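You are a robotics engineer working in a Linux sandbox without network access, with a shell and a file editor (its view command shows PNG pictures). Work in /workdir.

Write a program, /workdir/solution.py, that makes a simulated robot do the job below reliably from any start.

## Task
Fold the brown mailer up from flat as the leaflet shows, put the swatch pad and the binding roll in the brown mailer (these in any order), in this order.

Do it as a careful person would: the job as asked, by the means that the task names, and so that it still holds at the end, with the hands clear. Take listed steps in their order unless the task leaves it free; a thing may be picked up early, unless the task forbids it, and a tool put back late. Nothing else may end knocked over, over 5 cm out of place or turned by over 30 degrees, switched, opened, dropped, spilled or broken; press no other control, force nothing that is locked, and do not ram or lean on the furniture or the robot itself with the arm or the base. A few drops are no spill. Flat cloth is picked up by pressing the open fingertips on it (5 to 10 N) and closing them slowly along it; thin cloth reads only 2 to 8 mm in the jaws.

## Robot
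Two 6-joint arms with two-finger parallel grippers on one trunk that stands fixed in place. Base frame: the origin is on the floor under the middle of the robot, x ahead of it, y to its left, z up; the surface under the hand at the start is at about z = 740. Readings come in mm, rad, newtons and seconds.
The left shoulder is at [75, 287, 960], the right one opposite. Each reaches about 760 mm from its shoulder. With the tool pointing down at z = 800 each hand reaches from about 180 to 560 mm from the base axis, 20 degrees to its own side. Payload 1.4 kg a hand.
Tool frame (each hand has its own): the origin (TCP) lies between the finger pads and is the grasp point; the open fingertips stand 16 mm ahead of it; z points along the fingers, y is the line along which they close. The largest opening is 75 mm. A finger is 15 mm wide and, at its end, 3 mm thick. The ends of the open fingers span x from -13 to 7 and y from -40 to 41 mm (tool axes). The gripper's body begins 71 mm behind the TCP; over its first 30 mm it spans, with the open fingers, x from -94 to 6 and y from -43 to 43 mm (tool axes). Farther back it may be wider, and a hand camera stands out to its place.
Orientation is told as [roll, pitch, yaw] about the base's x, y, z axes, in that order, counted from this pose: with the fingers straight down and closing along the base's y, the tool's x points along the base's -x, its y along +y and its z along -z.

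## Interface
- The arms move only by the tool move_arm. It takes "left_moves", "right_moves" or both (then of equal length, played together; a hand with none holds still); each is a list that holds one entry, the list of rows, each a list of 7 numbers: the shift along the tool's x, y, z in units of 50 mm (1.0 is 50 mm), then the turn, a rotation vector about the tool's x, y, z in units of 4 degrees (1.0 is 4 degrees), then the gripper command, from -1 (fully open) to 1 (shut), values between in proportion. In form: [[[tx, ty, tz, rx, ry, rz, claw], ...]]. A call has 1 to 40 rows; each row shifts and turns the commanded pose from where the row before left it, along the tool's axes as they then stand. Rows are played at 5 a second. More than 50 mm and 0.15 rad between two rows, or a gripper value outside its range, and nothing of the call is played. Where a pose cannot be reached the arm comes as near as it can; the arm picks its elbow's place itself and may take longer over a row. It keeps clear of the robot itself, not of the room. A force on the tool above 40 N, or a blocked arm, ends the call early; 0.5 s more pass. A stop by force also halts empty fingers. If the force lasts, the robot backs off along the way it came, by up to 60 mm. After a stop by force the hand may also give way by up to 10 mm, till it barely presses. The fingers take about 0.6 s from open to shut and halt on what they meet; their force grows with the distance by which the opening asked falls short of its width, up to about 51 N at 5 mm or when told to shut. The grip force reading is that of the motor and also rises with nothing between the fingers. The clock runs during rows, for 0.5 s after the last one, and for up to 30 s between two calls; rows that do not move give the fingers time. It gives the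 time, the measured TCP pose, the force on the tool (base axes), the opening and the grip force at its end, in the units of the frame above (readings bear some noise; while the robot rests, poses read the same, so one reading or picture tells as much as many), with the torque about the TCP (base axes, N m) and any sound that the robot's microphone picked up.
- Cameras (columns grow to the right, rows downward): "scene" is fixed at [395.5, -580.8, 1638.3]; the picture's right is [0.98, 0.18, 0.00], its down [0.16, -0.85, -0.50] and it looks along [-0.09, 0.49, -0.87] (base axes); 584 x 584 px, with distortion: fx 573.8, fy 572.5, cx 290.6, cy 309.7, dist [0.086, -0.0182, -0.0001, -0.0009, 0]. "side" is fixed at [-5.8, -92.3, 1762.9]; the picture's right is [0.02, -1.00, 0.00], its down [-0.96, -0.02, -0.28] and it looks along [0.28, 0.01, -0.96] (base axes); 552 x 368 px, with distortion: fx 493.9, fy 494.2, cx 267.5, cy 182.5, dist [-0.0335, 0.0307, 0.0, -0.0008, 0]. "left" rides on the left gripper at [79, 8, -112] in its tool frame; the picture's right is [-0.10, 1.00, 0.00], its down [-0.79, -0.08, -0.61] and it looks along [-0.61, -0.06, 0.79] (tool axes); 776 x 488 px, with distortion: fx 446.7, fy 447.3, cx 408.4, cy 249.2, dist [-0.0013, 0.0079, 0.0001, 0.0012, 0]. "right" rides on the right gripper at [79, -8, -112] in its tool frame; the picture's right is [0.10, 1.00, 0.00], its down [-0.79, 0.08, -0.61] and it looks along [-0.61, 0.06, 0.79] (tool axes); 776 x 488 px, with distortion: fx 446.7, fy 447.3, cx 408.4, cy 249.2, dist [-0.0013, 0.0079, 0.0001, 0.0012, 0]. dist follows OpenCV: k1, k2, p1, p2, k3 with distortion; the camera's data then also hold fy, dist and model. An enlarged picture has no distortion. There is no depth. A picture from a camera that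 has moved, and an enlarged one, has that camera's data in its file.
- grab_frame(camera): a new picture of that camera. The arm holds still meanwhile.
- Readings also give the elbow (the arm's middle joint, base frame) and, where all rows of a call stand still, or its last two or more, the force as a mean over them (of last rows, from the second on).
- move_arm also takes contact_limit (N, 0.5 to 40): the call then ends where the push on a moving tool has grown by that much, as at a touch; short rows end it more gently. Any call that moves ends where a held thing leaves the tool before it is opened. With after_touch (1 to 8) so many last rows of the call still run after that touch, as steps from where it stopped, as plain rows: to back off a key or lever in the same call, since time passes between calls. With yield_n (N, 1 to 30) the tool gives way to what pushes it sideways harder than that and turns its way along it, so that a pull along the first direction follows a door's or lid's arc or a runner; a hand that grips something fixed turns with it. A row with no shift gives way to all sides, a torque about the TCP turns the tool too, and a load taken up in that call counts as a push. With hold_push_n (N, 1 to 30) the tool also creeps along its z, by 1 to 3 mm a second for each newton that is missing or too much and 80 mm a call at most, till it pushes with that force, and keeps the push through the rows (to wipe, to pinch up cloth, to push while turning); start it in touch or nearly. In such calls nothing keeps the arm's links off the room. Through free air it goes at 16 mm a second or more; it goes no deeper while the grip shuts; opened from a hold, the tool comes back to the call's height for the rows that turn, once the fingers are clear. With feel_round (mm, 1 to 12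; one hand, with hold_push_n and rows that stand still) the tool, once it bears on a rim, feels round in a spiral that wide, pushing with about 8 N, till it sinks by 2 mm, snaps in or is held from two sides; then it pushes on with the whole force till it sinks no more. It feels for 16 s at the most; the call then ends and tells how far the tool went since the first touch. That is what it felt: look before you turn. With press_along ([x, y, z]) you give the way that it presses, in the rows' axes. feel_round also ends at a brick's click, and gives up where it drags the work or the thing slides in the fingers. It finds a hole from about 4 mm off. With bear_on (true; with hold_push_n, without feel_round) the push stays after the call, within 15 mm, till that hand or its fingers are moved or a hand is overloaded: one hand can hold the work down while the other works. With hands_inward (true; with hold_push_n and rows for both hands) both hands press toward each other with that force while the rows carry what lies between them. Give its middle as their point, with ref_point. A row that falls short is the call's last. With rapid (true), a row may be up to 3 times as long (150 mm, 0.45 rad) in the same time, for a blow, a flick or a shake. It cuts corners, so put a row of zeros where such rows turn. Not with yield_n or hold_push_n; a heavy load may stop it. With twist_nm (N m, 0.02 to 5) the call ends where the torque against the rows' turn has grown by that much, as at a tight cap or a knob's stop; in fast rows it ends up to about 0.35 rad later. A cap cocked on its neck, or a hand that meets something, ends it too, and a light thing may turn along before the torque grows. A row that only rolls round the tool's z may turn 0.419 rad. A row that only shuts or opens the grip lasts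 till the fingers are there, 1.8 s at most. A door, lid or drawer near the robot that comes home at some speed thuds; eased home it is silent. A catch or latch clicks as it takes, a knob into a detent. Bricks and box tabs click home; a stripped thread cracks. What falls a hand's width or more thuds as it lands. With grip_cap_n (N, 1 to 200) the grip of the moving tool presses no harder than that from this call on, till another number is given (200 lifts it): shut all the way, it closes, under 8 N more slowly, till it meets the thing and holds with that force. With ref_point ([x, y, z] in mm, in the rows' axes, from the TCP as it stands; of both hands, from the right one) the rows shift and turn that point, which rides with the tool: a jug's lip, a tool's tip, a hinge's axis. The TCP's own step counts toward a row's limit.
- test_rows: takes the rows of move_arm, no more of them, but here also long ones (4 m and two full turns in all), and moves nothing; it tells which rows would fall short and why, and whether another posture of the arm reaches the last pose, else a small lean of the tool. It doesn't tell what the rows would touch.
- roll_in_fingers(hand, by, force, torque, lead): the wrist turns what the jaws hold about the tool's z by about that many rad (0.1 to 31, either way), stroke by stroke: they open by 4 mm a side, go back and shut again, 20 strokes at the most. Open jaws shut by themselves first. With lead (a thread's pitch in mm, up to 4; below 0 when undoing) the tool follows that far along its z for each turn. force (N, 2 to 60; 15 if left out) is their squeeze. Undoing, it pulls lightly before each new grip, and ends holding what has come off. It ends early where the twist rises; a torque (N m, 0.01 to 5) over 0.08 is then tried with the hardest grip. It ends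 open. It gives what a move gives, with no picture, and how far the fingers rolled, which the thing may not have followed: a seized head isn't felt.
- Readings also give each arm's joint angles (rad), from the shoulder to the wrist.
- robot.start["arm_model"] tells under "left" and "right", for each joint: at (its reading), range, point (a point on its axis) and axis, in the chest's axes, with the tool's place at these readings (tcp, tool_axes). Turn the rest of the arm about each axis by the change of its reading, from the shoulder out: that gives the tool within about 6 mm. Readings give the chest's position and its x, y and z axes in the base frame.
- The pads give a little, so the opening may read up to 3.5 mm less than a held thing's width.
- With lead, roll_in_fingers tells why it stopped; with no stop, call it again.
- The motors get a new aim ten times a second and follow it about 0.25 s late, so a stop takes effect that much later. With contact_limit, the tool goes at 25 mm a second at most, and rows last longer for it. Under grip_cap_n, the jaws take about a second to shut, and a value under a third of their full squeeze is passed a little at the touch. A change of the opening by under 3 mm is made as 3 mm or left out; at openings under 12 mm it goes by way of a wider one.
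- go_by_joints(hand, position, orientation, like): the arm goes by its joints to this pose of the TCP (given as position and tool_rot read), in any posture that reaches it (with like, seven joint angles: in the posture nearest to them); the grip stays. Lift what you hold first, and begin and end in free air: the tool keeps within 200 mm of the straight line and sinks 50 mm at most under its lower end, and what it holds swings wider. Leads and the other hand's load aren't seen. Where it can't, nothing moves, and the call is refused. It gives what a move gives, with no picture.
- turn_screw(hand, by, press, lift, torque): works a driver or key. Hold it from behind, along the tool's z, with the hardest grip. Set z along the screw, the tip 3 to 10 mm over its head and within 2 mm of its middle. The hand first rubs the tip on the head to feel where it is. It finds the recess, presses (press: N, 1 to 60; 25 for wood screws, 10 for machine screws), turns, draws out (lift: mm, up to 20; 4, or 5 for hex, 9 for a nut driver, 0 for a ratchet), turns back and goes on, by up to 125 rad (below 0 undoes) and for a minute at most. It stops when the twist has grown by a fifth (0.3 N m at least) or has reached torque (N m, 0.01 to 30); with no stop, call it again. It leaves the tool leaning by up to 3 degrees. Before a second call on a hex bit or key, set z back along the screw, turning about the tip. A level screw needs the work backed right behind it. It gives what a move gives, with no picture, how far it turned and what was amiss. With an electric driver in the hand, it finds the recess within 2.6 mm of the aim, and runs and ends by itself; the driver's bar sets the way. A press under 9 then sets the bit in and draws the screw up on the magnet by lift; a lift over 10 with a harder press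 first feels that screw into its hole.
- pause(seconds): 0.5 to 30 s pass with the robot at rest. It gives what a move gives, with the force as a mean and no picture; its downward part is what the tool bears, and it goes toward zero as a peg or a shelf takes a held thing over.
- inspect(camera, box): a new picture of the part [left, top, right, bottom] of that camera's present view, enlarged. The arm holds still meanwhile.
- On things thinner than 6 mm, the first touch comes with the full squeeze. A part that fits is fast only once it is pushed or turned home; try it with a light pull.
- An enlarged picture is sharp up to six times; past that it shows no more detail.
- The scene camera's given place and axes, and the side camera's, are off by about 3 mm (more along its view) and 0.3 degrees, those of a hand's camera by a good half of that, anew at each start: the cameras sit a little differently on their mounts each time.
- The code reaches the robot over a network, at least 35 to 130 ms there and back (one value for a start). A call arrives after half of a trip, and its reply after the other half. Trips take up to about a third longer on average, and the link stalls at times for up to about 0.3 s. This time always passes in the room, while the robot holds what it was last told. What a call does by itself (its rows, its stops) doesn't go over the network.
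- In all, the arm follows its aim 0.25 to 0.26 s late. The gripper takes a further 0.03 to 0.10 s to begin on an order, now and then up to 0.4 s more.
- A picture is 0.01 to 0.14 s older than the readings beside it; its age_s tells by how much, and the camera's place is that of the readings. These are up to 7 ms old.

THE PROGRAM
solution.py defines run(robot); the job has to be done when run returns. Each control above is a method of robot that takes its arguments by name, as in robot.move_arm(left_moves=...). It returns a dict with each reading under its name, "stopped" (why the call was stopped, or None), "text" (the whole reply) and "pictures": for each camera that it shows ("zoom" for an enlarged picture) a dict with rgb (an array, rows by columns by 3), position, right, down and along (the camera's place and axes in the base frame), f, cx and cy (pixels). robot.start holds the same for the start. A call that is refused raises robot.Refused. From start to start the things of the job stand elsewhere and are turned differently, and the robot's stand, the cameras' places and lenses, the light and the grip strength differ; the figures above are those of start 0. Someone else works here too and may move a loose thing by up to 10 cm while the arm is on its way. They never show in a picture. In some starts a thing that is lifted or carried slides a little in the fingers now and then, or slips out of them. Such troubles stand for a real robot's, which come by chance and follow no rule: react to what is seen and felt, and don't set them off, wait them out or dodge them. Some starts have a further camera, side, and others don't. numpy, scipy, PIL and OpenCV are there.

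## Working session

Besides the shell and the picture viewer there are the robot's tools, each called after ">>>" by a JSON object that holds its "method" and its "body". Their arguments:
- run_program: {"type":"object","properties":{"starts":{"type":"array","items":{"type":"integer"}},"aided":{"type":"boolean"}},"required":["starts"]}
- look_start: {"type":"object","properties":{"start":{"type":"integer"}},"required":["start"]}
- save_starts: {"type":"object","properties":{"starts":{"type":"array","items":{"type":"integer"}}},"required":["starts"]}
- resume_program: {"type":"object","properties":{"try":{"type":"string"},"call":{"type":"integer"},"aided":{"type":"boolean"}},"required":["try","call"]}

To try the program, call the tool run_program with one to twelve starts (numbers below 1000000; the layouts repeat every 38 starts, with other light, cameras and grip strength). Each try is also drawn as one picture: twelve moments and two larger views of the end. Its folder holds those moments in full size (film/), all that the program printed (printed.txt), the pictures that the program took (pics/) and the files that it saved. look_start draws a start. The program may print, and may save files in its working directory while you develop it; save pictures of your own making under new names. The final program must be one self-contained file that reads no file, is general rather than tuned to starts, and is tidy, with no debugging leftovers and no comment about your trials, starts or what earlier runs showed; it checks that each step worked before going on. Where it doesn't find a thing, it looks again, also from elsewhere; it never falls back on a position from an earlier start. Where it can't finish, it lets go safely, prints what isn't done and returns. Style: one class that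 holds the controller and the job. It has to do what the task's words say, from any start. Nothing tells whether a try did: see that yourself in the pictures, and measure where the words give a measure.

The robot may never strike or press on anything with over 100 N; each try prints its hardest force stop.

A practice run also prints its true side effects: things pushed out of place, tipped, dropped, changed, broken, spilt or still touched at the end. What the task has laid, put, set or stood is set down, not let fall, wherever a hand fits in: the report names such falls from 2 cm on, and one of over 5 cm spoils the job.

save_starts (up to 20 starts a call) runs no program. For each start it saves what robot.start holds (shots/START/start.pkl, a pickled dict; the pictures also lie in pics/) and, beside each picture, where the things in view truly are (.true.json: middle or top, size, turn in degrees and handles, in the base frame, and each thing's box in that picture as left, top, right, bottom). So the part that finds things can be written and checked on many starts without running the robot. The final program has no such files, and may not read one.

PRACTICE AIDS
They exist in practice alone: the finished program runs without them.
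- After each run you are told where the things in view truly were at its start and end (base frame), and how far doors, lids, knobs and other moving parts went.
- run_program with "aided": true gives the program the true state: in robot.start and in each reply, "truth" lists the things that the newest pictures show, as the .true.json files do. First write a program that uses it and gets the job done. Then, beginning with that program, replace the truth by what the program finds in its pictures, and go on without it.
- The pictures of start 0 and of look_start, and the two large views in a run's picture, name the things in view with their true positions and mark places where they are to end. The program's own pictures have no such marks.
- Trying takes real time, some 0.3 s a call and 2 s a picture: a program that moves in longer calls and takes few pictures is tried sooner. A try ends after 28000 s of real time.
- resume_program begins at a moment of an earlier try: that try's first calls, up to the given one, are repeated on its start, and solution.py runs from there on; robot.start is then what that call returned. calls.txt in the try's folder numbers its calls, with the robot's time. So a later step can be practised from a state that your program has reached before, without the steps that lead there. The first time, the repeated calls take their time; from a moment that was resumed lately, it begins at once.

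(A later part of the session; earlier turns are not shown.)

```bash
cd /workdir && cat src/a_head.py src/b_arm.py
```

```text
"""Folds the mailer up from its flat blank and packs the swatch pad and the binding roll.

Lengths are in mm, forces in N and angles in degrees, except for joint angles. Moves are
written in the mailer's frame: u toward the lid, v toward the moving hand's own side, z up.
"""
from collections import namedtuple
from functools import lru_cache, partial

import cv2
import numpy as np
from scipy.optimize import least_squares
from scipy.spatial.transform import Rotation

HANDS = ('left', 'right')
SIDE = {'left': 1, 'right': -1}
TABLE = 740.0
CARD = 2.8
JAWS = 75.0
UP = np.array([0.0, 0.0, 1.0])
TIP = (0, 0, 16)
FINGERS_DOWN = np.diag([-1.0, 1.0, -1.0])

# The arm: link lengths, joint ranges, the motors' stiffness (N m / rad) and the joints' sag
# beyond the motors (degrees / N m).
UPPER_ARM, FOREARM, FOREARM_KINK, WRIST = 264.0, 252.2, 0.2408, 74.0
WRIST_TO_TCP = np.array([43.8, 0.0, 166.4])
JOINT_MIN = np.array([-2.58, -1.53, 0.035, -1.535, -1.535, -2.059])
JOINT_MAX = np.array([2.58, 2.05, 3.05, 1.535, 1.535, 2.059])
STIFFNESS = np.array([300.0, 330.0, 400.0, 17.0, 15.0, 9.0])
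SAG = np.array([0.07, 0.075, 0.02, 0.55, 0.7, 0.7])

# The likely size of each error of an arm: joint zeros, sag and play of the joints,
# turn and shift of the arm's foot, turn and shift of the hand's camera.
ARM_ERRORS = np.r_[[2.5] * 6, 1e-3, 0.02, 0.03, 0.2, 0.25, 0.2, [1e-3] * 3, 0.3, 0.2, 0.2,
                   1, 1, 0.4, 6, 6, 5, [0.2] * 3, 1.5, 1.5, 2]

# The places, and the tool's yaw, roll and lean, from which the hands view the flat blank.
SURVEY = (((-30, 150, 170), (0, 0, -5)), ((0, 160, 110), (0, -12, 20)),
          ((-10, 120, 100), (0, 35, 10)), ((40, 120, 120), (40, 45, -10)),
          ((0, 140, 150), (35, 10, 0)), ((10, 90, 120), (-10, 20, 35)),
          ((-10, 140, 150), (-45, 0, 5)), ((-40, 110, 100), (-80, -15, 30)),
          ((0, 130, 120), (-95, -45, 5)), ((40, 140, 110), (-90, 20, 0)),
          ((20, 170, 170), (-85, 0, -10)))

# One waypoint: the tool point `ref` goes to `point`, and the tool pushes there with `push`.
Step = namedtuple('Step', 'point turn opening push ref speed rows',
                  defaults=(None, None, (0, 0, 0), TIP, 30, 1))
Push = namedtuple('Push', 'force ref')
NO_PUSH = Push(np.zeros(3), np.zeros(3))
Panel = namedtuple('Panel', 'parent hinge axis corners')
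View = namedtuple('View', 'position axes focal centre dist colour card table')
Edges = namedtuple('Edges', 'chosen flat pixels across')
Fit = namedtuple('Fit', 'view pose angles edges pose_doubt angle_doubt')


class Trouble(Exception):
    """A step did not work."""


def vec(*values):
    return np.array(values, float)


def spin(vector):
    """The rotation matrix of a rotation vector in degrees."""
    return cv2.Rodrigues(np.radians(np.asarray(vector, float)))[0]


def spin_of(matrix):
    return Rotation.from_matrix(matrix).as_rotvec(degrees=True)


def tool(yaw, roll=0, lean=0):
    """Fingers down, then leaned toward the camera, rolled toward the +y finger and yawed."""
    return spin((0, 0, yaw)) @ spin((-roll, 0, 0)) @ spin((0, -lean, 0)) @ FINGERS_DOWN


def blend(x, table):
    """Interpolates the rows of a table whose first column is x."""
    table = np.array(table, float)
    return np.array([np.interp(x, table[:, 0], column) for column in table[:, 1:].T])


def inside(corners, points):
    """Which points lie in a convex polygon."""
    edges = np.roll(corners, -1, 0) - corners
    sides = (edges[:, 0] * (points[..., None, 1] - corners[:, 1])
             - edges[:, 1] * (points[..., None, 0] - corners[:, 0]))
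    return (sides >= 0).all(-1) | (sides <= 0).all(-1)


def mailer_panels():
    """The panels of the flat blank, each with the hinge that joins it to its parent."""
    def across(*half):
        return np.array(half + tuple((u, -v) for u, v in half[::-1]), float)

    panels = {
        'floor': Panel(None, None, None, across((-64, 103.3), (64, 103.3))),
        'front': Panel('floor', (-64, 0), (0, 1), across((-122, 101.4), (-64, 101.4))),
        'back': Panel('floor', (64, 0), (0, -1), across((64, 101.4), (122, 101.4))),
        'lid': Panel('back', (122, 0), (0, -1), across((122, 93), (247, 93))),
        'tuck': Panel('lid', (247, 0), (0, -1),
                      across((247, 88), (278, 88), (288, 85), (295.5, 77), (299, 65)))}
    ear = [(67, 100), (120, 100), (117.7, 135), (104, 161), (70, 161), (67, 157)]
    wing = [(126, 92), (129, 104), (138, 117), (155, 129.5), (178, 142), (223, 142), (240, 92)]
    for hand, s in SIDE.items():
        for name, parent, hinge, corners in (
                ('front ear', 'front', 100, [(-u, v) for u, v in ear]),
                ('back ear', 'back', 100, ear),
                ('wing', 'lid', 92, wing),
                ('outer', 'floor', 103.3,
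                 [(-65.4, 103.3), (65.4, 103.3), (65.4, 161.3), (-65.4, 161.3)]),
                ('top', f'{hand} outer', 161.3,
                 [(-65.4, 161.3), (65.4, 161.3), (62, 168), (-62, 168)]),
                ('inner', f'{hand} top', 168, [(-62, 168), (62, 168), (58.7, 225), (-58.7, 225)]),
                ('back tab', f'{hand} inner', 225,
                 [(22, 225), (47, 225), (45.5, 228), (23.5, 228)]),
                ('front tab', f'{hand} inner', 225,
                 [(-22, 225), (-47, 225), (-45.5, 228), (-23.5, 228)])):
            panels[f'{hand} {name}'] = Panel(parent, (0, s * hinge), (s, 0),
                                             np.array(corners) * (1.0, s))
    return panels


PANELS = mailer_panels()


def fold(angles):
    """Each panel's turn and shift from the flat blank, for the given crease angles."""
    frames = {'floor': (np.eye(3), np.zeros(3))}
    for name, panel in list(PANELS.items())[1:]:
        turn = spin(vec(*panel.axis, 0) * angles.get(name, 0))
        hinge = vec(*panel.hinge, CARD / 2)
        parent_turn, parent_shift = frames[panel.parent]
        frames[name] = parent_turn @ turn, parent_shift + parent_turn @ (hinge - turn @ hinge)
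    return frames


def touch(names, angles, spot, turn):
    """Where the tip is when the shut fingers bear on the panels' outside, over a flat spot."""
    back = np.arange(66.0)
    half = np.interp(back, (0, 10, 25, 45, 65), (2.5, 4, 7, 14, 22))
    finger = np.vstack([np.c_[x, y, -back] for x in (5.5 + 0 * back, -6 - back)
                        for y in (half, -half)])
    panel_turn, panel_shift = fold(angles)[names[0]]
    finger = finger @ turn.T @ panel_turn + (*spot, 0)
    over = np.any([inside(PANELS[name].corners, finger) for name in names], 0)
    return panel_turn @ (*spot, -finger[over, 2].max()) + panel_shift


class MailerJob:
    """The controller of both arms and the job that they do."""

    def __init__(self, robot):
        self.robot = robot
        self.reading = robot.start
        self.errors = {hand: np.zeros(len(ARM_ERRORS)) for hand in HANDS}
        self.order, self.aim, self.push, self.mount = {}, {}, {}, {}
        self.opening = {hand: JAWS for hand in HANDS}
        self.pose = np.zeros(3)
        self.angles = {}
        self.clicks = 0
        for hand in HANDS:
            self.take_stock(hand)
            view, (place, turn) = view_of(robot.start['pictures'][hand]), self.read_pose(hand)
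            self.mount[hand] = (view.position - place) @ turn, view.axes @ turn

    # ---- Kinematics

    @staticmethod
    def shoulder(hand):
        return vec(60, 300 * SIDE[hand], 960)

    def forward(self, hand, q):
        """The TCP's place and turn, and a point on each joint's axis with that axis."""
        heading = spin((0, 0, np.degrees(q[0])))
        out, across = heading[:, 0], heading[:, 1]
        shoulder = self.shoulder(hand) + 20 * out
        elbow = shoulder + UPPER_ARM * (np.sin(q[1]) * out + np.cos(q[1]) * UP)
        bend = q[1] + q[2] - FOREARM_KINK
        wrist = elbow + FOREARM * (np.sin(bend) * out + np.cos(bend) * UP)
        pitched = heading @ spin((0, np.degrees(q[1:4].sum()) - 90, 0))
        flange = wrist + WRIST * pitched[:, 0]
        turn = (pitched @ spin((0, 0, np.degrees(q[4]))) @ spin((-np.degrees(q[5]), 0, 0))
                @ spin((0, 90, 0)))
        points = np.array([self.shoulder(hand), shoulder, elbow, wrist, flange, flange])
        axes = np.array([UP, across, across, across, pitched[:, 2], -turn[:, 2]])
        return flange + turn @ WRIST_TO_TCP, turn, points, axes

    def inverse(self, hand, place, turn):
        """The joint angles of a pose, and how far (mm) it lies inside the arm's reach."""
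        flange = place - turn @ WRIST_TO_TCP - self.shoulder(hand)
        heading = np.arctan2(flange[1], flange[0])
        out = vec(np.cos(heading), np.sin(heading), 0)
        across = vec(-out[1], out[0], 0)
        pitch = np.arctan2(-turn[2, 2], turn[:, 2] @ out)
        ahead = np.cos(pitch) * out - np.sin(pitch) * UP
        above = np.sin(pitch) * out + np.cos(pitch) * UP
        wrist = flange - WRIST * ahead - 20 * out
        span = np.linalg.norm(wrist)
        bend = np.arccos(np.clip((span ** 2 - UPPER_ARM ** 2 - FOREARM ** 2)
                                 / (2 * UPPER_ARM * FOREARM), -1, 1))
        lift = (np.arctan2(wrist @ out, wrist[2])
                - np.arctan2(FOREARM * np.sin(bend), UPPER_ARM + FOREARM * np.cos(bend)))
        elbow = bend + FOREARM_KINK
        q = vec(heading, lift, elbow, pitch - lift - elbow + np.pi / 2,
                np.arcsin(np.clip(turn[:, 2] @ across, -1, 1)),
                np.arctan2(-turn[:, 1] @ above, -turn[:, 0] @ above))
        room = 200 * np.minimum(q - JOINT_MIN, JOINT_MAX - q).min()
        return q, min(room, UPPER_ARM + FOREARM - span)

    def posture(self, hand, place, turn, push=NO_PUSH):
        """A pose's joint angles, and the joints' torques from the arm's weight and from a push."""
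        q = self.inverse(hand, place, turn)[0]
        _, _, points, axes = self.forward(hand, q)

        def torques(at, force):
            return (np.cross(at - points, force) * axes).sum(1) / 1000

        weight = sum(torques(centre, -9.81 * mass * UP) * (np.arange(6) < joints)
                     for centre, mass, joints in ((points[2], 1.0, 2), (points[3], 0.8, 3),
                                                  (points[4], 0.4, 4),
                                                  (place + turn @ (-44, 0, -120), 1.0, 6)))
        return q, weight, torques(place + turn @ push.ref, push.force)

    def corrected(self, hand, posture, errors):
        """Where the tool truly is when the motors read this posture."""
        q, weight, effort = posture
        load = weight - effort
        off = errors[:6] + (SAG + errors[6:12]) * load + errors[12:18] * np.tanh(load / 0.05)
        place, turn, _, _ = self.forward(hand, q + np.radians(off))
        foot, tilt = self.shoulder(hand), spin(errors[18:21])
        return foot + tilt @ (place - foot) + errors[21:24], tilt @ turn

    def order_for(self, hand, place, turn, push):
        """The pose to order so that the soft arm truly gets there and pushes with that force."""
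        order_place, order_turn = place, turn
        for _ in range(3):
            posture = self.posture(hand, order_place, order_turn, push)
            got_place, got_turn = self.corrected(hand, posture, self.errors[hand])
            order_place = order_place + place - got_place
            order_turn = turn @ got_turn.T @ order_turn
        q, room = self.inverse(hand, order_place, order_turn)
        if room < 0:
            raise Trouble(f'the {hand} hand cannot reach {place.round()}')
        return self.forward(hand, np.clip(q + posture[2] / STIFFNESS, JOINT_MIN, JOINT_MAX))[:2]

    # ---- Readings

    def read_pose(self, hand):
        turn = Rotation.from_euler('xyz', self.reading[f'{hand}_tool_rot']).as_matrix()
        return vec(*self.reading[f'{hand}_position']), turn @ FINGERS_DOWN

    def true_pose(self, hand):
        return self.corrected(hand, self.posture(hand, *self.read_pose(hand), self.push[hand]),
                              self.errors[hand])

    def take_stock(self, hand):
        """Plans the hand's next move from where it stands now."""
        self.push[hand] = NO_PUSH
        self.order[hand] = self.read_pose(hand)
        self.aim[hand] = self.true_pose(hand)

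    def frame(self, hand, pose=None):
        """The origin and axes of the mailer's frame, and the mirror for this hand's side."""
        x, y, yaw = self.pose if pose is None else pose
        mirror = np.diag([1.0, SIDE[hand], 1.0])
        return vec(x, y, TABLE), spin((0, 0, yaw)) @ mirror, mirror

    def tip(self, hand, ref=TIP):
        """Where a point of the tool is in the mailer's frame."""
        origin, axes, mirror = self.frame(hand)
        place, turn = self.true_pose(hand)
        return (place + turn @ mirror @ ref - origin) @ axes

    def width(self, hand):
        return self.reading[f'{hand}_grip_width']

    # ---- Moves

    def target(self, hand, step, pose=None):
        """The TCP's place and turn in the base frame at a step."""
        origin, axes, mirror = self.frame(hand, pose)
        turn = self.aim[hand][1] if step.turn is None else axes @ step.turn @ mirror
        return origin + axes @ step.point - turn @ mirror @ step.ref, turn

    def room(self, hand, steps, pose=None):
        """How far (mm) the worst of these steps lies inside the arm's reach."""
        return min(self.inverse(hand, *self.target(hand, step, pose))[1] for step in steps)

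    def row(self, hand, place, turn, opening, push=NO_PUSH):
        """The rows of move_arm that take the hand to this aim."""
        last_place, last_turn = self.order[hand]
        goal_place, goal_turn = self.order_for(hand, place, turn, push)
        shift, swing = (goal_place - last_place) @ last_turn, spin_of(last_turn.T @ goal_turn)
        count = int(max(np.linalg.norm(shift) / 49, np.linalg.norm(swing) / 8.5)) + 1
        claw = float(np.clip(1 - 2 * opening / JAWS, -1, 1))
        self.order[hand], self.aim[hand] = (goal_place, goal_turn), (place, turn)
        self.opening[hand], self.push[hand] = opening, push
        return [[*(shift @ spin(swing * k / count) / count / 50), *(swing / count / 4), claw]
                for k in range(count)]

    def straight(self, hand, steps):
        """The rows that go through the steps on straight lines."""
        _, axes, mirror = self.frame(hand)
        rows = []
        for step in steps:
            ref = mirror @ step.ref
            (place, turn), opening, push = self.aim[hand], self.opening[hand], self.push[hand].force
            goal_place, goal_turn = self.target(hand, step)
            start = place + turn @ ref
            shift, swing = goal_place + goal_turn @ ref - start, spin_of(turn.T @ goal_turn)
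            spread = 0 if step.opening is None else step.opening - opening
            extra = axes @ step.push - push
            count = int(np.ceil(max(step.rows, np.linalg.norm(shift) / step.speed,
                                    np.linalg.norm(swing) / 7, np.linalg.norm(extra) / 8)))
            for part in np.arange(1, count + 1) / count:
                now = turn @ spin(swing * part)
                rows += self.row(hand, start + shift * part - now @ ref, now,
                                 opening + spread * part, Push(push + extra * part, ref))
        return rows

    def play(self, rows, **options):
        """Plays each hand's rows; a hand with fewer of them waits for the other."""
        count = max(len(some) for some in rows.values())
        for first in range(0, count, 40):
            moves = {}
            for hand, some in rows.items():
                some = some + [[0] * 6 + some[-1][6:]] * (count - len(some))
                moves[f'{hand}_moves'] = [np.array(some[first:first + 40], float).tolist()]
            self.reading = self.robot.move_arm(**moves, **options)
            self.clicks += self.reading['text'].count('click')
            short = [key for key in self.reading if 'out of reach' in key]
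            if self.reading['stopped'] or short:
                for hand in rows:
                    self.take_stock(hand)
                raise Trouble(f"a move ended early ({self.reading['stopped'] or short[0]})")

    def move(self, hand, *steps, **options):
        self.play({hand: self.straight(hand, steps)}, **options)

    def grip(self, hand, opening, **options):
        """Opens or shuts the fingers in one go, with the arm held still."""
        self.opening[hand] = opening
        self.play({hand: [[0] * 6 + [1 - 2 * opening / JAWS]] * 4}, **options)

    def land(self, hand, step, **options):
        """Lowers the tool onto what lies at a step, and tells how much higher it was met."""
        self.move(hand, step._replace(point=step.point + 9 * UP),
                  step._replace(push=-3 * UP, speed=2.5), step._replace(push=-3 * UP), **options)
        return self.tip(hand, step.ref)[2] - step.point[2]

    def lack(self, hand, step):
        """The further push that would bring the soft arm to this step's point."""
        _, axes, mirror = self.frame(hand)
        place, turn, points, hinges = self.forward(hand, self.inverse(hand, *self.aim[hand])[0])
        levers = np.cross(hinges, place + turn @ mirror @ step.ref - points) @ axes
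        give = levers.T * (1 / STIFFNESS + np.radians(SAG)) @ levers / 1000
        return np.linalg.solve(give + 0.2 * np.eye(3), step.point - self.tip(hand, step.ref))

    def follow(self, hand, *legs):
        """Moves leg by leg against the card's spring, and adds the push that has been lacking."""
        extra = np.zeros(3)
        for leg in legs:
            self.move(hand, *(step._replace(push=step.push + extra) for step in leg))
            self.note(f'leg {leg[-1].point.round()} {(leg[-1].push + extra).round()}')
            extra += np.clip(0.75 * self.lack(hand, leg[-1]), -5, 5)
            extra *= 16 / max(np.linalg.norm(extra), 16)

    def swing(self, hand, step):
        """The rows that turn the joints evenly to a step, through free air."""
        start = self.inverse(hand, *self.aim[hand])[0]
        goal = self.inverse(hand, *self.target(hand, step))[0]
        path = [self.forward(hand, q)[:2] for q in np.linspace(start, goal, 9)]
        length = sum(max(np.linalg.norm(b[0] - a[0]) / 42,
                         np.linalg.norm(spin_of(a[1].T @ b[1])) / 7.5)
                     for a, b in zip(path, path[1:]))
        opening = self.opening[hand] if step.opening is None else step.opening
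        return [row for q in np.linspace(start, goal, int(length) + 2)[1:]
                for row in self.row(hand, *self.forward(hand, q)[:2], opening)]

    def travel(self, hand, *steps):
        self.play({hand: [row for step in steps for row in self.swing(hand, step)]})

    def wait(self, seconds):
        self.reading = self.robot.pause(seconds=seconds)
```

```bash
cd /workdir && cat src/d_job.py src/harness.py src/exp.py
```

```text
    # ---- Holding the mailer down

    def hold(self, hand, spot, turn, opening=50, pull=(0, 0)):
        """Pins the mailer's floor to the table with the fingertips."""
        point, turn = vec(*spot, CARD + 2), tool(*turn)
        self.travel(hand, Step(point + (-30, 10, 85), turn, opening))
        self.look(hand)
        self.move(hand, Step(point + 6 * UP), Step(point, speed=3), Step(point, push=-6 * UP, rows=2))
        self.move(hand, Step(self.tip(hand), push=(*pull, -20 if opening else -14), rows=3))
        self.note('hold')

    def unhold(self, hand):
        origin, axes, _ = self.frame(hand)
        place, turn = self.aim[hand]
        point = (place + turn @ TIP - origin) @ axes
        self.move(hand, Step(point, rows=4), Step(point + 8 * UP, speed=5),
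                  Step(point + (-30, 10, 85)))
        self.note('unhold')

    def park(self, hand):
        self.travel(hand, self.within_reach(hand, Step((-60, 230, 170), tool(-30, 0, 10))))

    # ---- Front and back wall

    def crease_wall(self, hand, wall):
        """Breaks a wall's crease: one finger stands on the blank, the other lifts the rim."""
        s, v, lean, height, top = (1, 113, -7, 55.5, 35) if wall == 'back' else (-1, 65, 0, 58, 32)
        rest = np.radians(max(self.angles.get(wall, 0), 0))
        ahead = 70.8 - height * np.cos(rest)
        rim = height * np.sin(rest)
        first = max(np.degrees(np.arcsin((rim - 7) / 71)), 0) if rim > 3 else -2
        bite = min(rim, 7)

        def step(roll, opening=None, push=(0, 0, 0), above=0, **more):
            tilt = np.radians(roll)
            gap = opening or (ahead * np.cos(tilt) - 1.5
                              + np.sqrt(height ** 2 - (bite + ahead * np.sin(tilt)) ** 2))
            return Step((s * (64 - ahead - above * np.sin(tilt)), v, CARD + 2 + above * np.cos(tilt)),
                        tool(-90, -s * roll, lean), opening or gap - 18, push,
                        (0, -s * gap / 2, 16), **more)

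        self.travel(hand, step(first, JAWS, above=80))
        self.look(hand)
        self.move(hand, step(first, JAWS, above=12), step(first, JAWS, speed=4),
                  step(first, JAWS, -26 * UP))
        self.note(f'down {first:.0f}')
        self.move(hand, step(first, push=-26 * UP), grip_cap_n=18 if rim < 3 else 11)
        self.note('shut')
        for roll in np.linspace(first, top, 5)[1:]:
            try:
                self.move(hand, step(roll, push=(-s * min(3 + roll / 8, 7), 0, -26), rows=3),
                          grip_cap_n=18 if roll < 18 and rim < 3 else 12)
            except Trouble:
                break
            self.note(f'roll{roll:.0f}')
            if self.width(hand) < 54:
                break
        else:
            self.wait(4)
        self.note('held')
        self.move(hand, step(roll, JAWS, -6 * UP, rows=3), step(max(first, 15), JAWS, -3 * UP),
                  step(15, JAWS, above=80))
        self.angles[wall] = 20
        self.look(hand, wall)

    def overfold(self, hand, wall, v, goal=149):
        """Presses a wall on from where the finger has it, and waits till its crease has set."""
        s = 1 if wall == 'back' else -1
        _, axes, mirror = self.frame(hand)
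        turn, force = axes.T @ self.aim[hand][1] @ mirror, 6.0
        for angle in (goal - 13, goal - 7, goal - 3, goal, goal, goal):
            u, _, z = self.tip(hand)
            radius = np.clip(np.hypot(u - 64 * s, z), 34, 54)
            point = touch([wall], {wall: angle}, (s * (64 + radius), v), turn)
            outward, _, normal = fold({wall: angle})[wall][0].T
            self.move(hand, Step(point, push=force * normal + s * outward * (44 - radius) / 4,
                                 speed=3, rows=3))
            short = (point - self.tip(hand)) @ normal
            self.note(f'over{angle} r{radius:.0f} f{force:.0f} short{short:.1f}')
            force = np.clip(force + min(1.2 * short, 5), 2, 24)
        self.wait(15)
        self.note('held')

    def lift_lid(self):
        """Takes the lid's wing between the open fingers and swings the back wall up with it."""
        hand = 'left'
        table = [(10, 38, 68, 10), (35, 32, 76, 25), (50, 28, 75, 38), (70, 20, 68, 52),
                 (90, 14, 62, 65), (120, 15, 62, 72)]

        def under(angle, push=2, out=0, above=0):
            yaw, roll, twist = blend(angle, table)
            turn, shift = fold({'back': angle})['back']
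            return Step(turn @ (198, 142 + out, 0) + shift + above * UP,
                        tool(yaw, roll) @ spin((0, 0, twist)), JAWS, push * turn[:, 2],
                        (5.5, JAWS / 2, -24), 12)

        first = max(self.angles['back'] - 4, 9.5)
        self.travel(hand, under(first, 0, 60, 80))
        self.look(hand, 'back')
        self.move(hand, under(first, 0, 50, 10), under(first, 0, 40))
        self.note('beside')
        self.move(hand, under(first, 0))
        self.note('under')
        self.move(hand, *map(under, np.linspace(first + 8, 120, 12)))
        self.note('lift')
        self.wait(4)
        self.move(hand, *(under(angle, 0) for angle in range(110, 50, -10)), under(55, 0, 60))
        self.angles['back'] = 58
        self.look(hand, 'back')

    def raise_back_wall(self):
        hand, panels = 'left', ['back', 'lid', 'left wing']
        # Wall angle, the tool's yaw, roll and lean, the spot of the card under the tip.
        table = [(45, 35, 52, 0, 200, 108), (70, 25, 45, 0, 200, 108), (90, 10, 30, 5, 190, 102),
                 (110, -20, 22, 8, 150, 80), (125, -55, 22, 10, 112, 62), (132, -70, 22, 10, 108, 60)]

        def behind(angle, push=1.5, out=0):
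            *turn, u, v = blend(angle, table)
            turn, normal = tool(*turn), fold({'back': angle})['back'][0][:, 2]
            point = touch(panels, {'back': angle}, (u, v), turn)
            return Step(point + (0, out, 0), turn, 0, push * normal, speed=12)

        first = self.angles['back'] - 7
        self.travel(hand, behind(first, 0, 65))
        self.move(hand, behind(first, 0), *map(behind, np.linspace(first + 5, 132, 16)))
        self.note('sweep')
        self.overfold(hand, 'back', 60)
        self.move(hand, *(behind(angle, 0) for angle in range(140, 70, -5)), behind(75, 0, 70))
        self.angles.update({'back': 88, 'left back ear': -25, 'right back ear': -25})
        self.travel(hand, Step((0, 210, 150), tool(-30, 10, 15)))
        self.look(hand, 'back')
        self.unhold('right')

    def raise_front_wall(self):
        hand, turn, spot = 'right', tool(-90, -20, 31), (-108, 67)

        def on_wall(angle, push=3):
            point = touch(['front'], {'front': angle}, spot, turn)
            return Step(np.maximum(point, (-999, 0, 5)), turn, 0,
                        push * fold({'front': angle})['front'][0][:, 2], speed=10)

        self.travel(hand, Step((-135, 110, 110), turn, 0))
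        self.travel('left', Step((-40, 130, 130), tool(-15, 10, 35)))
        self.hold('left', (16, 40), (-10, 0, 34), pull=(-3, 0))
        self.look(hand, 'front')
        self.move(hand, Step((-135, 67, 30)), Step((-132, 67, 5), speed=8))
        self.note('behind')
        for u, push in ((-124, 0), (-120, 1), (-116, 3), (-115, 5)):
            self.move(hand, on_wall(30, push)._replace(point=vec(u, 67, 5), rows=3))
        self.note('under')
        self.follow(hand, *([on_wall(angle, 5) for angle in range(last - 15, last + 1, 5)]
                            for last in (45, 70, 90, 110, 130)))
        self.overfold(hand, 'front', spot[1])
        self.move(hand, *(on_wall(angle, 0) for angle in range(140, 60, -10)), Step((-95, 90, 100)))
        self.angles.update({'front': 88, 'left front ear': -25, 'right front ear': -25})
        self.look(hand, 'front')

    # ---- Ears

    def fold_ear(self, hand, wall):
        ear, s = f'left {wall} ear', 1 if wall == 'back' else -1
        # Ear angle, the tool's yaw, roll and lean, the tip's place along and up the ear.
        if wall == 'back':
            table = [(-44, 77, 40, -18, 52, 39), (0, 36, 50, -4, 48, 36), (50, 30, 57, 6, 43, 25),
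                     (100, 24, 52, 22, 40, 24), (158, 37, 52, 30, 41, 23)]
        elif hand == 'left':
            table = [(-32, 79, 7, -39, 50, 24), (0, 66, 21, -34, 47, 22), (50, 33, 26, -33, 43, 22),
                     (100, 53, 23, -34, 40, 23), (158, 62, 3, -41, 41, 22)]
        else:
            table = [(-32, -93, -36, 46, 50, 23), (0, -93, -44, 44, 47, 22), (50, -96, -33, 46, 43, 22),
                     (100, -76, 15, 48, 40, 23), (158, -84, 15, 49, 41, 22)]

        def on_ear(angle, push=3):
            *turn, along, up = blend(angle, table)
            turn, angles = tool(*turn), {wall: self.angles[wall], ear: angle}
            return Step(touch([ear], angles, (s * (64 + up), 100 + along), turn), turn, 0,
                        push * fold(angles)[ear][0][:, 2], speed=10)

        def drawn_back(step, far, up):
            return step._replace(point=step.point - far * step.turn[:, 2] + up * UP)

        start = on_ear(table[0][0], 0)
        self.travel(hand, drawn_back(start, 95, 25) if s > 0 else drawn_back(start, 35, 60))
        self.look(hand, f'{hand} {wall} ear')
        self.move(hand, drawn_back(start, 30, 10), start)
        self.note('behind')
        self.follow(hand, *([on_ear(last - 12), on_ear(last)] for last in range(-12, 140, 24)),
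                    [on_ear(146)], [on_ear(153)], [on_ear(155)])
        self.wait(12)
        self.note('held')
        end = on_ear(72, 0)
        self.move(hand, *(on_ear(angle, 0) for angle in (145, 130, 115, 100, 85)), end,
                  drawn_back(end, 50, 10), drawn_back(end, 75, 35))
        self.angles[f'{hand} {wall} ear'] = 91
        self.look(hand, f'{hand} {wall} ear')

    # ---- Side walls

    def side_step(self, hand, v, z, roll, opening, finger=0, push=(0, 0), **more):
        """A step across a side wall, with the least lean toward the robot that the reach allows."""
        for lean in range(14, 52, 3):
            u = -15 + (lean - 14) / 2
            if self.room(hand, [Step((u, *spot), tool(0, 0, lean))
                                for spot in ((92, 66), (92, 10), (66, 66))]) > 15:
                break
        return Step(vec(u, v, z + 5.5 * np.sin(np.radians(lean))), tool(0, roll, lean), opening,
                    vec(0, *push), (0, finger * opening / 2, 16), **more)

    def raise_side(self, hand):
        """Bends a side's rim up off the table, gets a finger under it and swings the side up."""
        step = partial(self.side_step, hand)
        self.travel(hand, step(225, 90, 12, JAWS, 1))
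        self.look(hand)
        table = self.land(hand, step(232, 0, 12, JAWS, 1), grip_cap_n=200)
        self.move(hand, step(232, table, 12, JAWS, 1, (0, -3)),
                  step(225, table, 12, JAWS, 1, (-8, -3), speed=2))
        self.note(f'rim {table:.1f}')
        arc = [(np.cos(angle), np.sin(angle)) for angle in np.radians((6, 14, 22, 30, 36, 41))]
        self.move(hand, *(step(164 + 60 * c, table + 60 * s, 12, JAWS, 1, (-7, 0)) for c, s in arc))
        self.note('lift')
        self.wait(3)
        self.move(hand, step(220, 38, 20, JAWS, 1, speed=8), step(240, 30, 38, JAWS, 1, speed=8))
        self.angles[f'{hand} inner'] = 5
        self.look(hand, f'{hand} inner')
        self.move(hand, step(236, 12, 38, JAWS, 1), step(232, table + 3.5, 38, JAWS, 1, speed=3),
                  step(217, table + 3.5, 38, JAWS, 1, (-2, 0), speed=4))
        self.note('under')
        for v, z in ((210, 16), (190, 42), (166, 62), (133, 79), (102, 88)):
            self.move(hand, step(v, z, 38, JAWS, 1, speed=8))
            self.note(f'{v},{z}')
        self.wait(5)
        self.move(hand, step(150, 78, 38, JAWS, 1, speed=12), step(215, 60, 38, JAWS, 1, speed=14),
                  step(235, 95, 38, JAWS, 1))
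        self.angles.update({f'{hand} outer': 45, f'{hand} top': 4, f'{hand} inner': 6})
        self.look(hand, f'{hand} outer')

    def roll_side(self, hand):
        """Pushes the side upright, rolls its inner wall over the ears and clicks the tabs home."""
        step = partial(self.side_step, hand)
        self.move(hand, step(235, 95, 45, 13, 1, rows=5), step(205, 55, 45, 13, -1))
        self.note('behind')
        # The inner fingertip's place, the tool's roll, the opening and the push.
        for v, z, roll, opening, *push in (
                (160, 64, 42, 13, -1, 0), (128, 82, 36, 13, -2, 0), (101, 89, 30, 13, -3, 0),
                (86, 85, 20, 13, -3, -2), (76, 77, 10, 13, -2, -3), (76, 77, 10, 42, -2, -3),
                (72, 71, 24, 40, -1, -3), (68, 59, 22, 41, 0, -3), (69, 43, 12, 38, 0, -3),
                (73, 30, 0, 34, 0, -2), (85, 23, 0, 24, 0, 0)):
            self.move(hand, step(v, z, roll, opening, -1, push, speed=7, rows=3))
            self.note(f'{v},{z}')

    def seat_side(self, hand):
        step = partial(self.side_step, hand)
        clicks = self.clicks
        for z in (18, 13, 11):
            self.move(hand, Step(self.tip(hand), push=-8 * UP, rows=2))
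            self.grip(hand, 0, grip_cap_n=200)
            self.note('pinch')
            width = self.width(hand)
            self.move(hand, Step(self.tip(hand), rows=2))
            self.grip(hand, width + 11)
            self.note('slack')
            if width < 11:
                break
            self.move(hand, step(99, z, 0, width + 11, speed=5, rows=2))
        if not 6 < width < 11:
            raise Trouble('the side is not between the fingers')
        for cap in (8, 12, 16):
            if self.clicks >= clicks + 2:
                break
            self.move(hand, step(100, 20, 0, 20, speed=5), step(100, 20, 0, 20, rows=2))
            self.grip(hand, 0, grip_cap_n=cap)
            self.note(f'pinch{cap}')
            for _ in range(2):
                self.move(hand, Step(self.tip(hand), push=-27 * UP, rows=5))
                self.note('slide')
            self.move(hand, Step(self.tip(hand), rows=3))
            self.grip(hand, 20)
            self.note('slack')
        self.move(hand, Step(self.tip(hand), rows=3))
        self.grip(hand, 26)
        self.note('let go')
        self.move(hand, step(100, 78, 0, 26))
        self.grip(hand, 0)
        self.land(hand, step(99, 62, 0, 0))
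        self.note('on')
        for force in (14, 22):
            self.move(hand, Step(self.tip(hand), push=-force * UP, rows=3))
            self.note(f'press{force}')
        self.move(hand, step(99.5, 66, 0, 0, rows=3), step(130, 130, 10, 0))
        self.angles.update({f'{hand} {part}': 90 for part in ('outer', 'top', 'inner')})
        self.look(hand)

    def stages(self):
        def walls1():
            self.park('right')
            self.crease_wall('left', 'front')
            self.crease_wall('left', 'back')
            self.park('left')

        def lid():
            self.hold('right', (-26, 55), (-100, -50, 8), 0)
            self.lift_lid()

        def ears_r():
            self.travel('right', Step((-40, 200, 130), tool(-20, 20, 15)))
            self.fold_ear('right', 'back')
            self.fold_ear('right', 'front')

        def ears_l():
            self.park('right')
            self.unhold('left')
            self.park('left')
            self.hold('right', (15, 40), (-32, 0, 42))
            self.fold_ear('left', 'back')
            self.fold_ear('left', 'front')

        def side_r():
            self.park('left')
            self.unhold('right')
            self.park('right')
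            self.hold('left', (8, 36), (-20, 0, 36))
            self.raise_side('right')

        return [self.survey, walls1, lid, self.raise_back_wall, self.raise_front_wall, ears_r, ears_l,
                lambda: self.raise_side('left'), lambda: self.roll_side('left'), lambda: self.seat_side('left'),
                side_r, lambda: self.roll_side('right'), lambda: self.seat_side('right')]

    def note(self, text):
        pass


import pickle, glob, builtins, time, traceback, os
np.set_printoptions(precision=1,suppress=True,linewidth=200)
def print(*a):
    with open('notes.txt','a') as f: builtins.print(*a,file=f)
TN={'tuck flap':'tuck','front wall':'front','back wall':'back','lid':'lid'}
for _s in HANDS:
    for _n,_k in [('outer wall','outer'),('wall top','top'),('inner wall','inner'),('front ear','front ear'),('back ear','back ear'),('lid wing','wing')]: TN[f'{_s} {_n}']=f'{_s} {_k}'
MID={'floor':(0,0),'back':(92.9,0),'front':(-92.9,0),'lid':(184.3,0)}
for _s,_k in SIDE.items(): MID.update({_s+' back ear':(91.8,128.4*_k),_s+' front ear':(-91.8,128.4*_k),_s+' inner':(0,196.4*_k),_s+' outer':(0,132.4*_k),_s+' top':(0,164.8*_k),_s+' wing':(186.1,113.4*_k)})
def short(n): return n if ' ' not in n else n[0].upper()+''.join(w[0] for w in n.split()[1:])
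def truth_of(truth):
    C={};an={}
    for t in truth or []:
        if t['name'].startswith('brown') and 'centre' in t:
            n=TN.get(t['name'][13:],'floor');C[n]=t['centre']
            if 'now' in t: an[n]=t['now']
            if n=='floor': fl=t
    return C,an
def plain(x):
    if hasattr(x,'_fields'): return {'__nt':type(x).__name__,'v':[plain(a) for a in x]}
    if isinstance(x,dict): return {k:plain(v) for k,v in x.items()}
    if isinstance(x,(list,tuple)): return type(x)(plain(v) for v in x)
    return x.copy() if isinstance(x,np.ndarray) else x
def unplain(x):
    if isinstance(x,dict): return globals()[x['__nt']](*map(unplain,x['v'])) if '__nt' in x else {k:unplain(v) for k,v in x.items()}
    if isinstance(x,(list,tuple)): return type(x)(unplain(v) for v in x)
    return x
class Spy:
    def __init__(s,robot): s.r=robot;s.start=robot.start;s.angles={};s.C={};s.T={};s.feed(robot.start)
    def feed(s,r):
        if r.get('truth'):
            s.C,an=truth_of(r['truth']);s.angles.update(an);s.T.update({t['name']:t for t in r['truth']})
        return r
    def pose(s):
        F=fold(s.angles);ks=[k for k in MID if k in s.C and abs((F[k][0]@vec(*MID[k],1.4)+F[k][1])[2]+740-s.C[k][2])<2.5]
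        if len(ks)<3: return None
        a=np.array([(F[k][0]@vec(*MID[k],1.4)+F[k][1])[:2] for k in ks]);b=np.array([s.C[k][:2] for k in ks]);a0,b0=a-a.mean(0),b-b.mean(0)
        y=np.degrees(np.arctan2((a0[:,0]*b0[:,1]-a0[:,1]*b0[:,0]).sum(),(a0*b0).sum()))
        return np.r_[b.mean(0)-spin((0,0,y))[:2,:2]@a.mean(0),y]
    def __getattr__(s,n):
        f=getattr(s.r,n);return (lambda **k:s.feed(f(**k))) if callable(f) else f
class Dev(MailerJob):
    gauge=None;use_truth=False
    def __init__(s,robot):
        if robot.start['clock']>0: robot.start={**robot.start,**robot.pause(seconds=.5),'pictures':pickle.load(open('/workdir/shots/0/start.pkl','rb'))['pictures']}
        super().__init__(Spy(robot));s.log=[];s.states={};s.hand='left';s.seen={}
    KEEP=('stages','lastpic','robot','reading','log','states','seen')
    def checkpoint(s,i):
        s.states[i]=dict({k:plain(v) for k,v in s.__dict__.items() if k not in s.KEEP and not callable(v)},_spy=(dict(s.robot.angles),dict(s.robot.T)),_clock=s.reading['clock'],_pos=[s.read_pose(h)[0] for h in HANDS])
        pickle.dump(s.states,open('states.pkl','wb'));print(f'== stage {i} at {s.reading["clock"]:.1f}')
    def restore(s,t0):
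        for f in sorted(glob.glob('/workdir/runs/*/states.pkl'))[::-1]:
            S=pickle.load(open(f,'rb'))
            for i,d in sorted(S.items())[::-1]:
                if abs(d['_clock']-t0)<2.5 and sum(np.linalg.norm(p-s.read_pose(h)[0]) for p,h in zip(d['_pos'],HANDS))<3:
                    s.__dict__.update({k:unplain(v) for k,v in d.items() if k[0]!='_' and k!='use_truth'});s.robot.angles={**d['_spy'][0],**s.robot.angles};s.robot.T={**d['_spy'][1],**s.robot.T}
                    s.states={k:v for k,v in S.items() if k<i};print('resumed',f,i);return i
        raise SystemExit('no state')
    def picture(s,c):
        s.lastpic=super().picture(c);return s.lastpic
    def shoot(s,hand):
        shot=super().shoot(hand);p=s.lastpic;v=s.sight(hand,shot)
        s.log.append(dict(cam=hand,pic=p,tag=f"{s.reading['clock']:.0f}",posture=shot[0],mount=shot[1][:2],view=v[:2],pose=s.pose.copy(),angles=dict(s.angles),tpose=s.tpose(),tangles=dict(s.robot.angles),T=dict(s.robot.T),clock=s.reading['clock'],reading={k:v for k,v in s.reading.items() if k not in('pictures','text','truth')}))
        return shot
    def tpose(s):
        t=s.robot.pose()
        return t if t is None or s.gauge is None else t+s.gauge
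    def play(s,rows,**k):
        s.hand=list(rows)[0];super().play(rows,**k)
    def survey(s):
        t=time.process_time();r=super().survey();tp=s.robot.pose()
        if tp is not None: s.gauge=s.pose-tp
        print('survey',s.pose,'gauge',s.gauge,'cpu',round(time.process_time()-t));return r
    def note(s,text):
        h=s.hand;_,ax,_=s.frame(h);an=s.robot.angles;tp=s.tpose()
        ch=' '.join(f'{short(k)}={v:.0f}' for k,v in an.items() if abs(v-s.seen.get(k,0))>=1.5);s.seen.update({k:v for k,v in an.items() if abs(v-s.seen.get(k,0))>=1.5})
        mv='' if tp is None or np.abs((tp-s.pose)/(1.5,1.5,.7)).max()<1 else f'M{tp-s.pose}'
        if s.robot.C.get('floor',(0,0,0))[2]>743: mv+=f" UP{s.robot.C['floor'][2]-741:.0f}"
        err=(s.true_pose(h)[0]+s.true_pose(h)[1]@TIP-s.aim[h][0]-s.aim[h][1]@TIP)@ax
        f=lambda a:','.join(f'{x:.0f}' for x in a)
        print(f"[{s.reading['clock']:.0f}] {text}: {h[0]}({f(s.tip(h))}) e({f(err)}) F({f(vec(*s.reading[h+'_wrist_force'])@ax)}) g{s.width(h):.0f}/{s.reading[h+'_finger_force']:.0f} {ch} {mv} {'CLICK'*s.reading['text'].count('click')}".replace('-0,','0,').replace('-0)','0)'))
    def look(s,hand,*creases,**k):
        if not s.use_truth: r=super().look(hand,*creases,**k);s.hand=hand;s.note('look');return r
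        s.shoot(hand);s.hand=hand;s.note(f'look{len(s.log)-1}');tp=s.tpose();s.log[-1]['creases']=creases
        if tp is not None: s.pose=tp
        for c in creases: s.angles[c]=s.robot.angles[c]
def run(robot):
    t0=robot.start['clock'];j=Dev(robot);first=j.restore(t0) if t0>0 else 0
    try:
        setup(j)
        for i,st in enumerate(j.stages()):
            if first<=i<=LAST: j.checkpoint(i);st()
        j.checkpoint(min(LAST+1,i+1))
    except Exception as e:
        tb=traceback.extract_tb(e.__traceback__);print('EXC',type(e).__name__,str(e)[:200],[f'{t.name}:{t.lineno}' for t in tb[1:]][:6])
        for j.hand in HANDS: j.note('end')
    pickle.dump(plain(j.log),open('log.pkl','wb'))
LAST=12
def setup(j):
    j.use_truth=True
```

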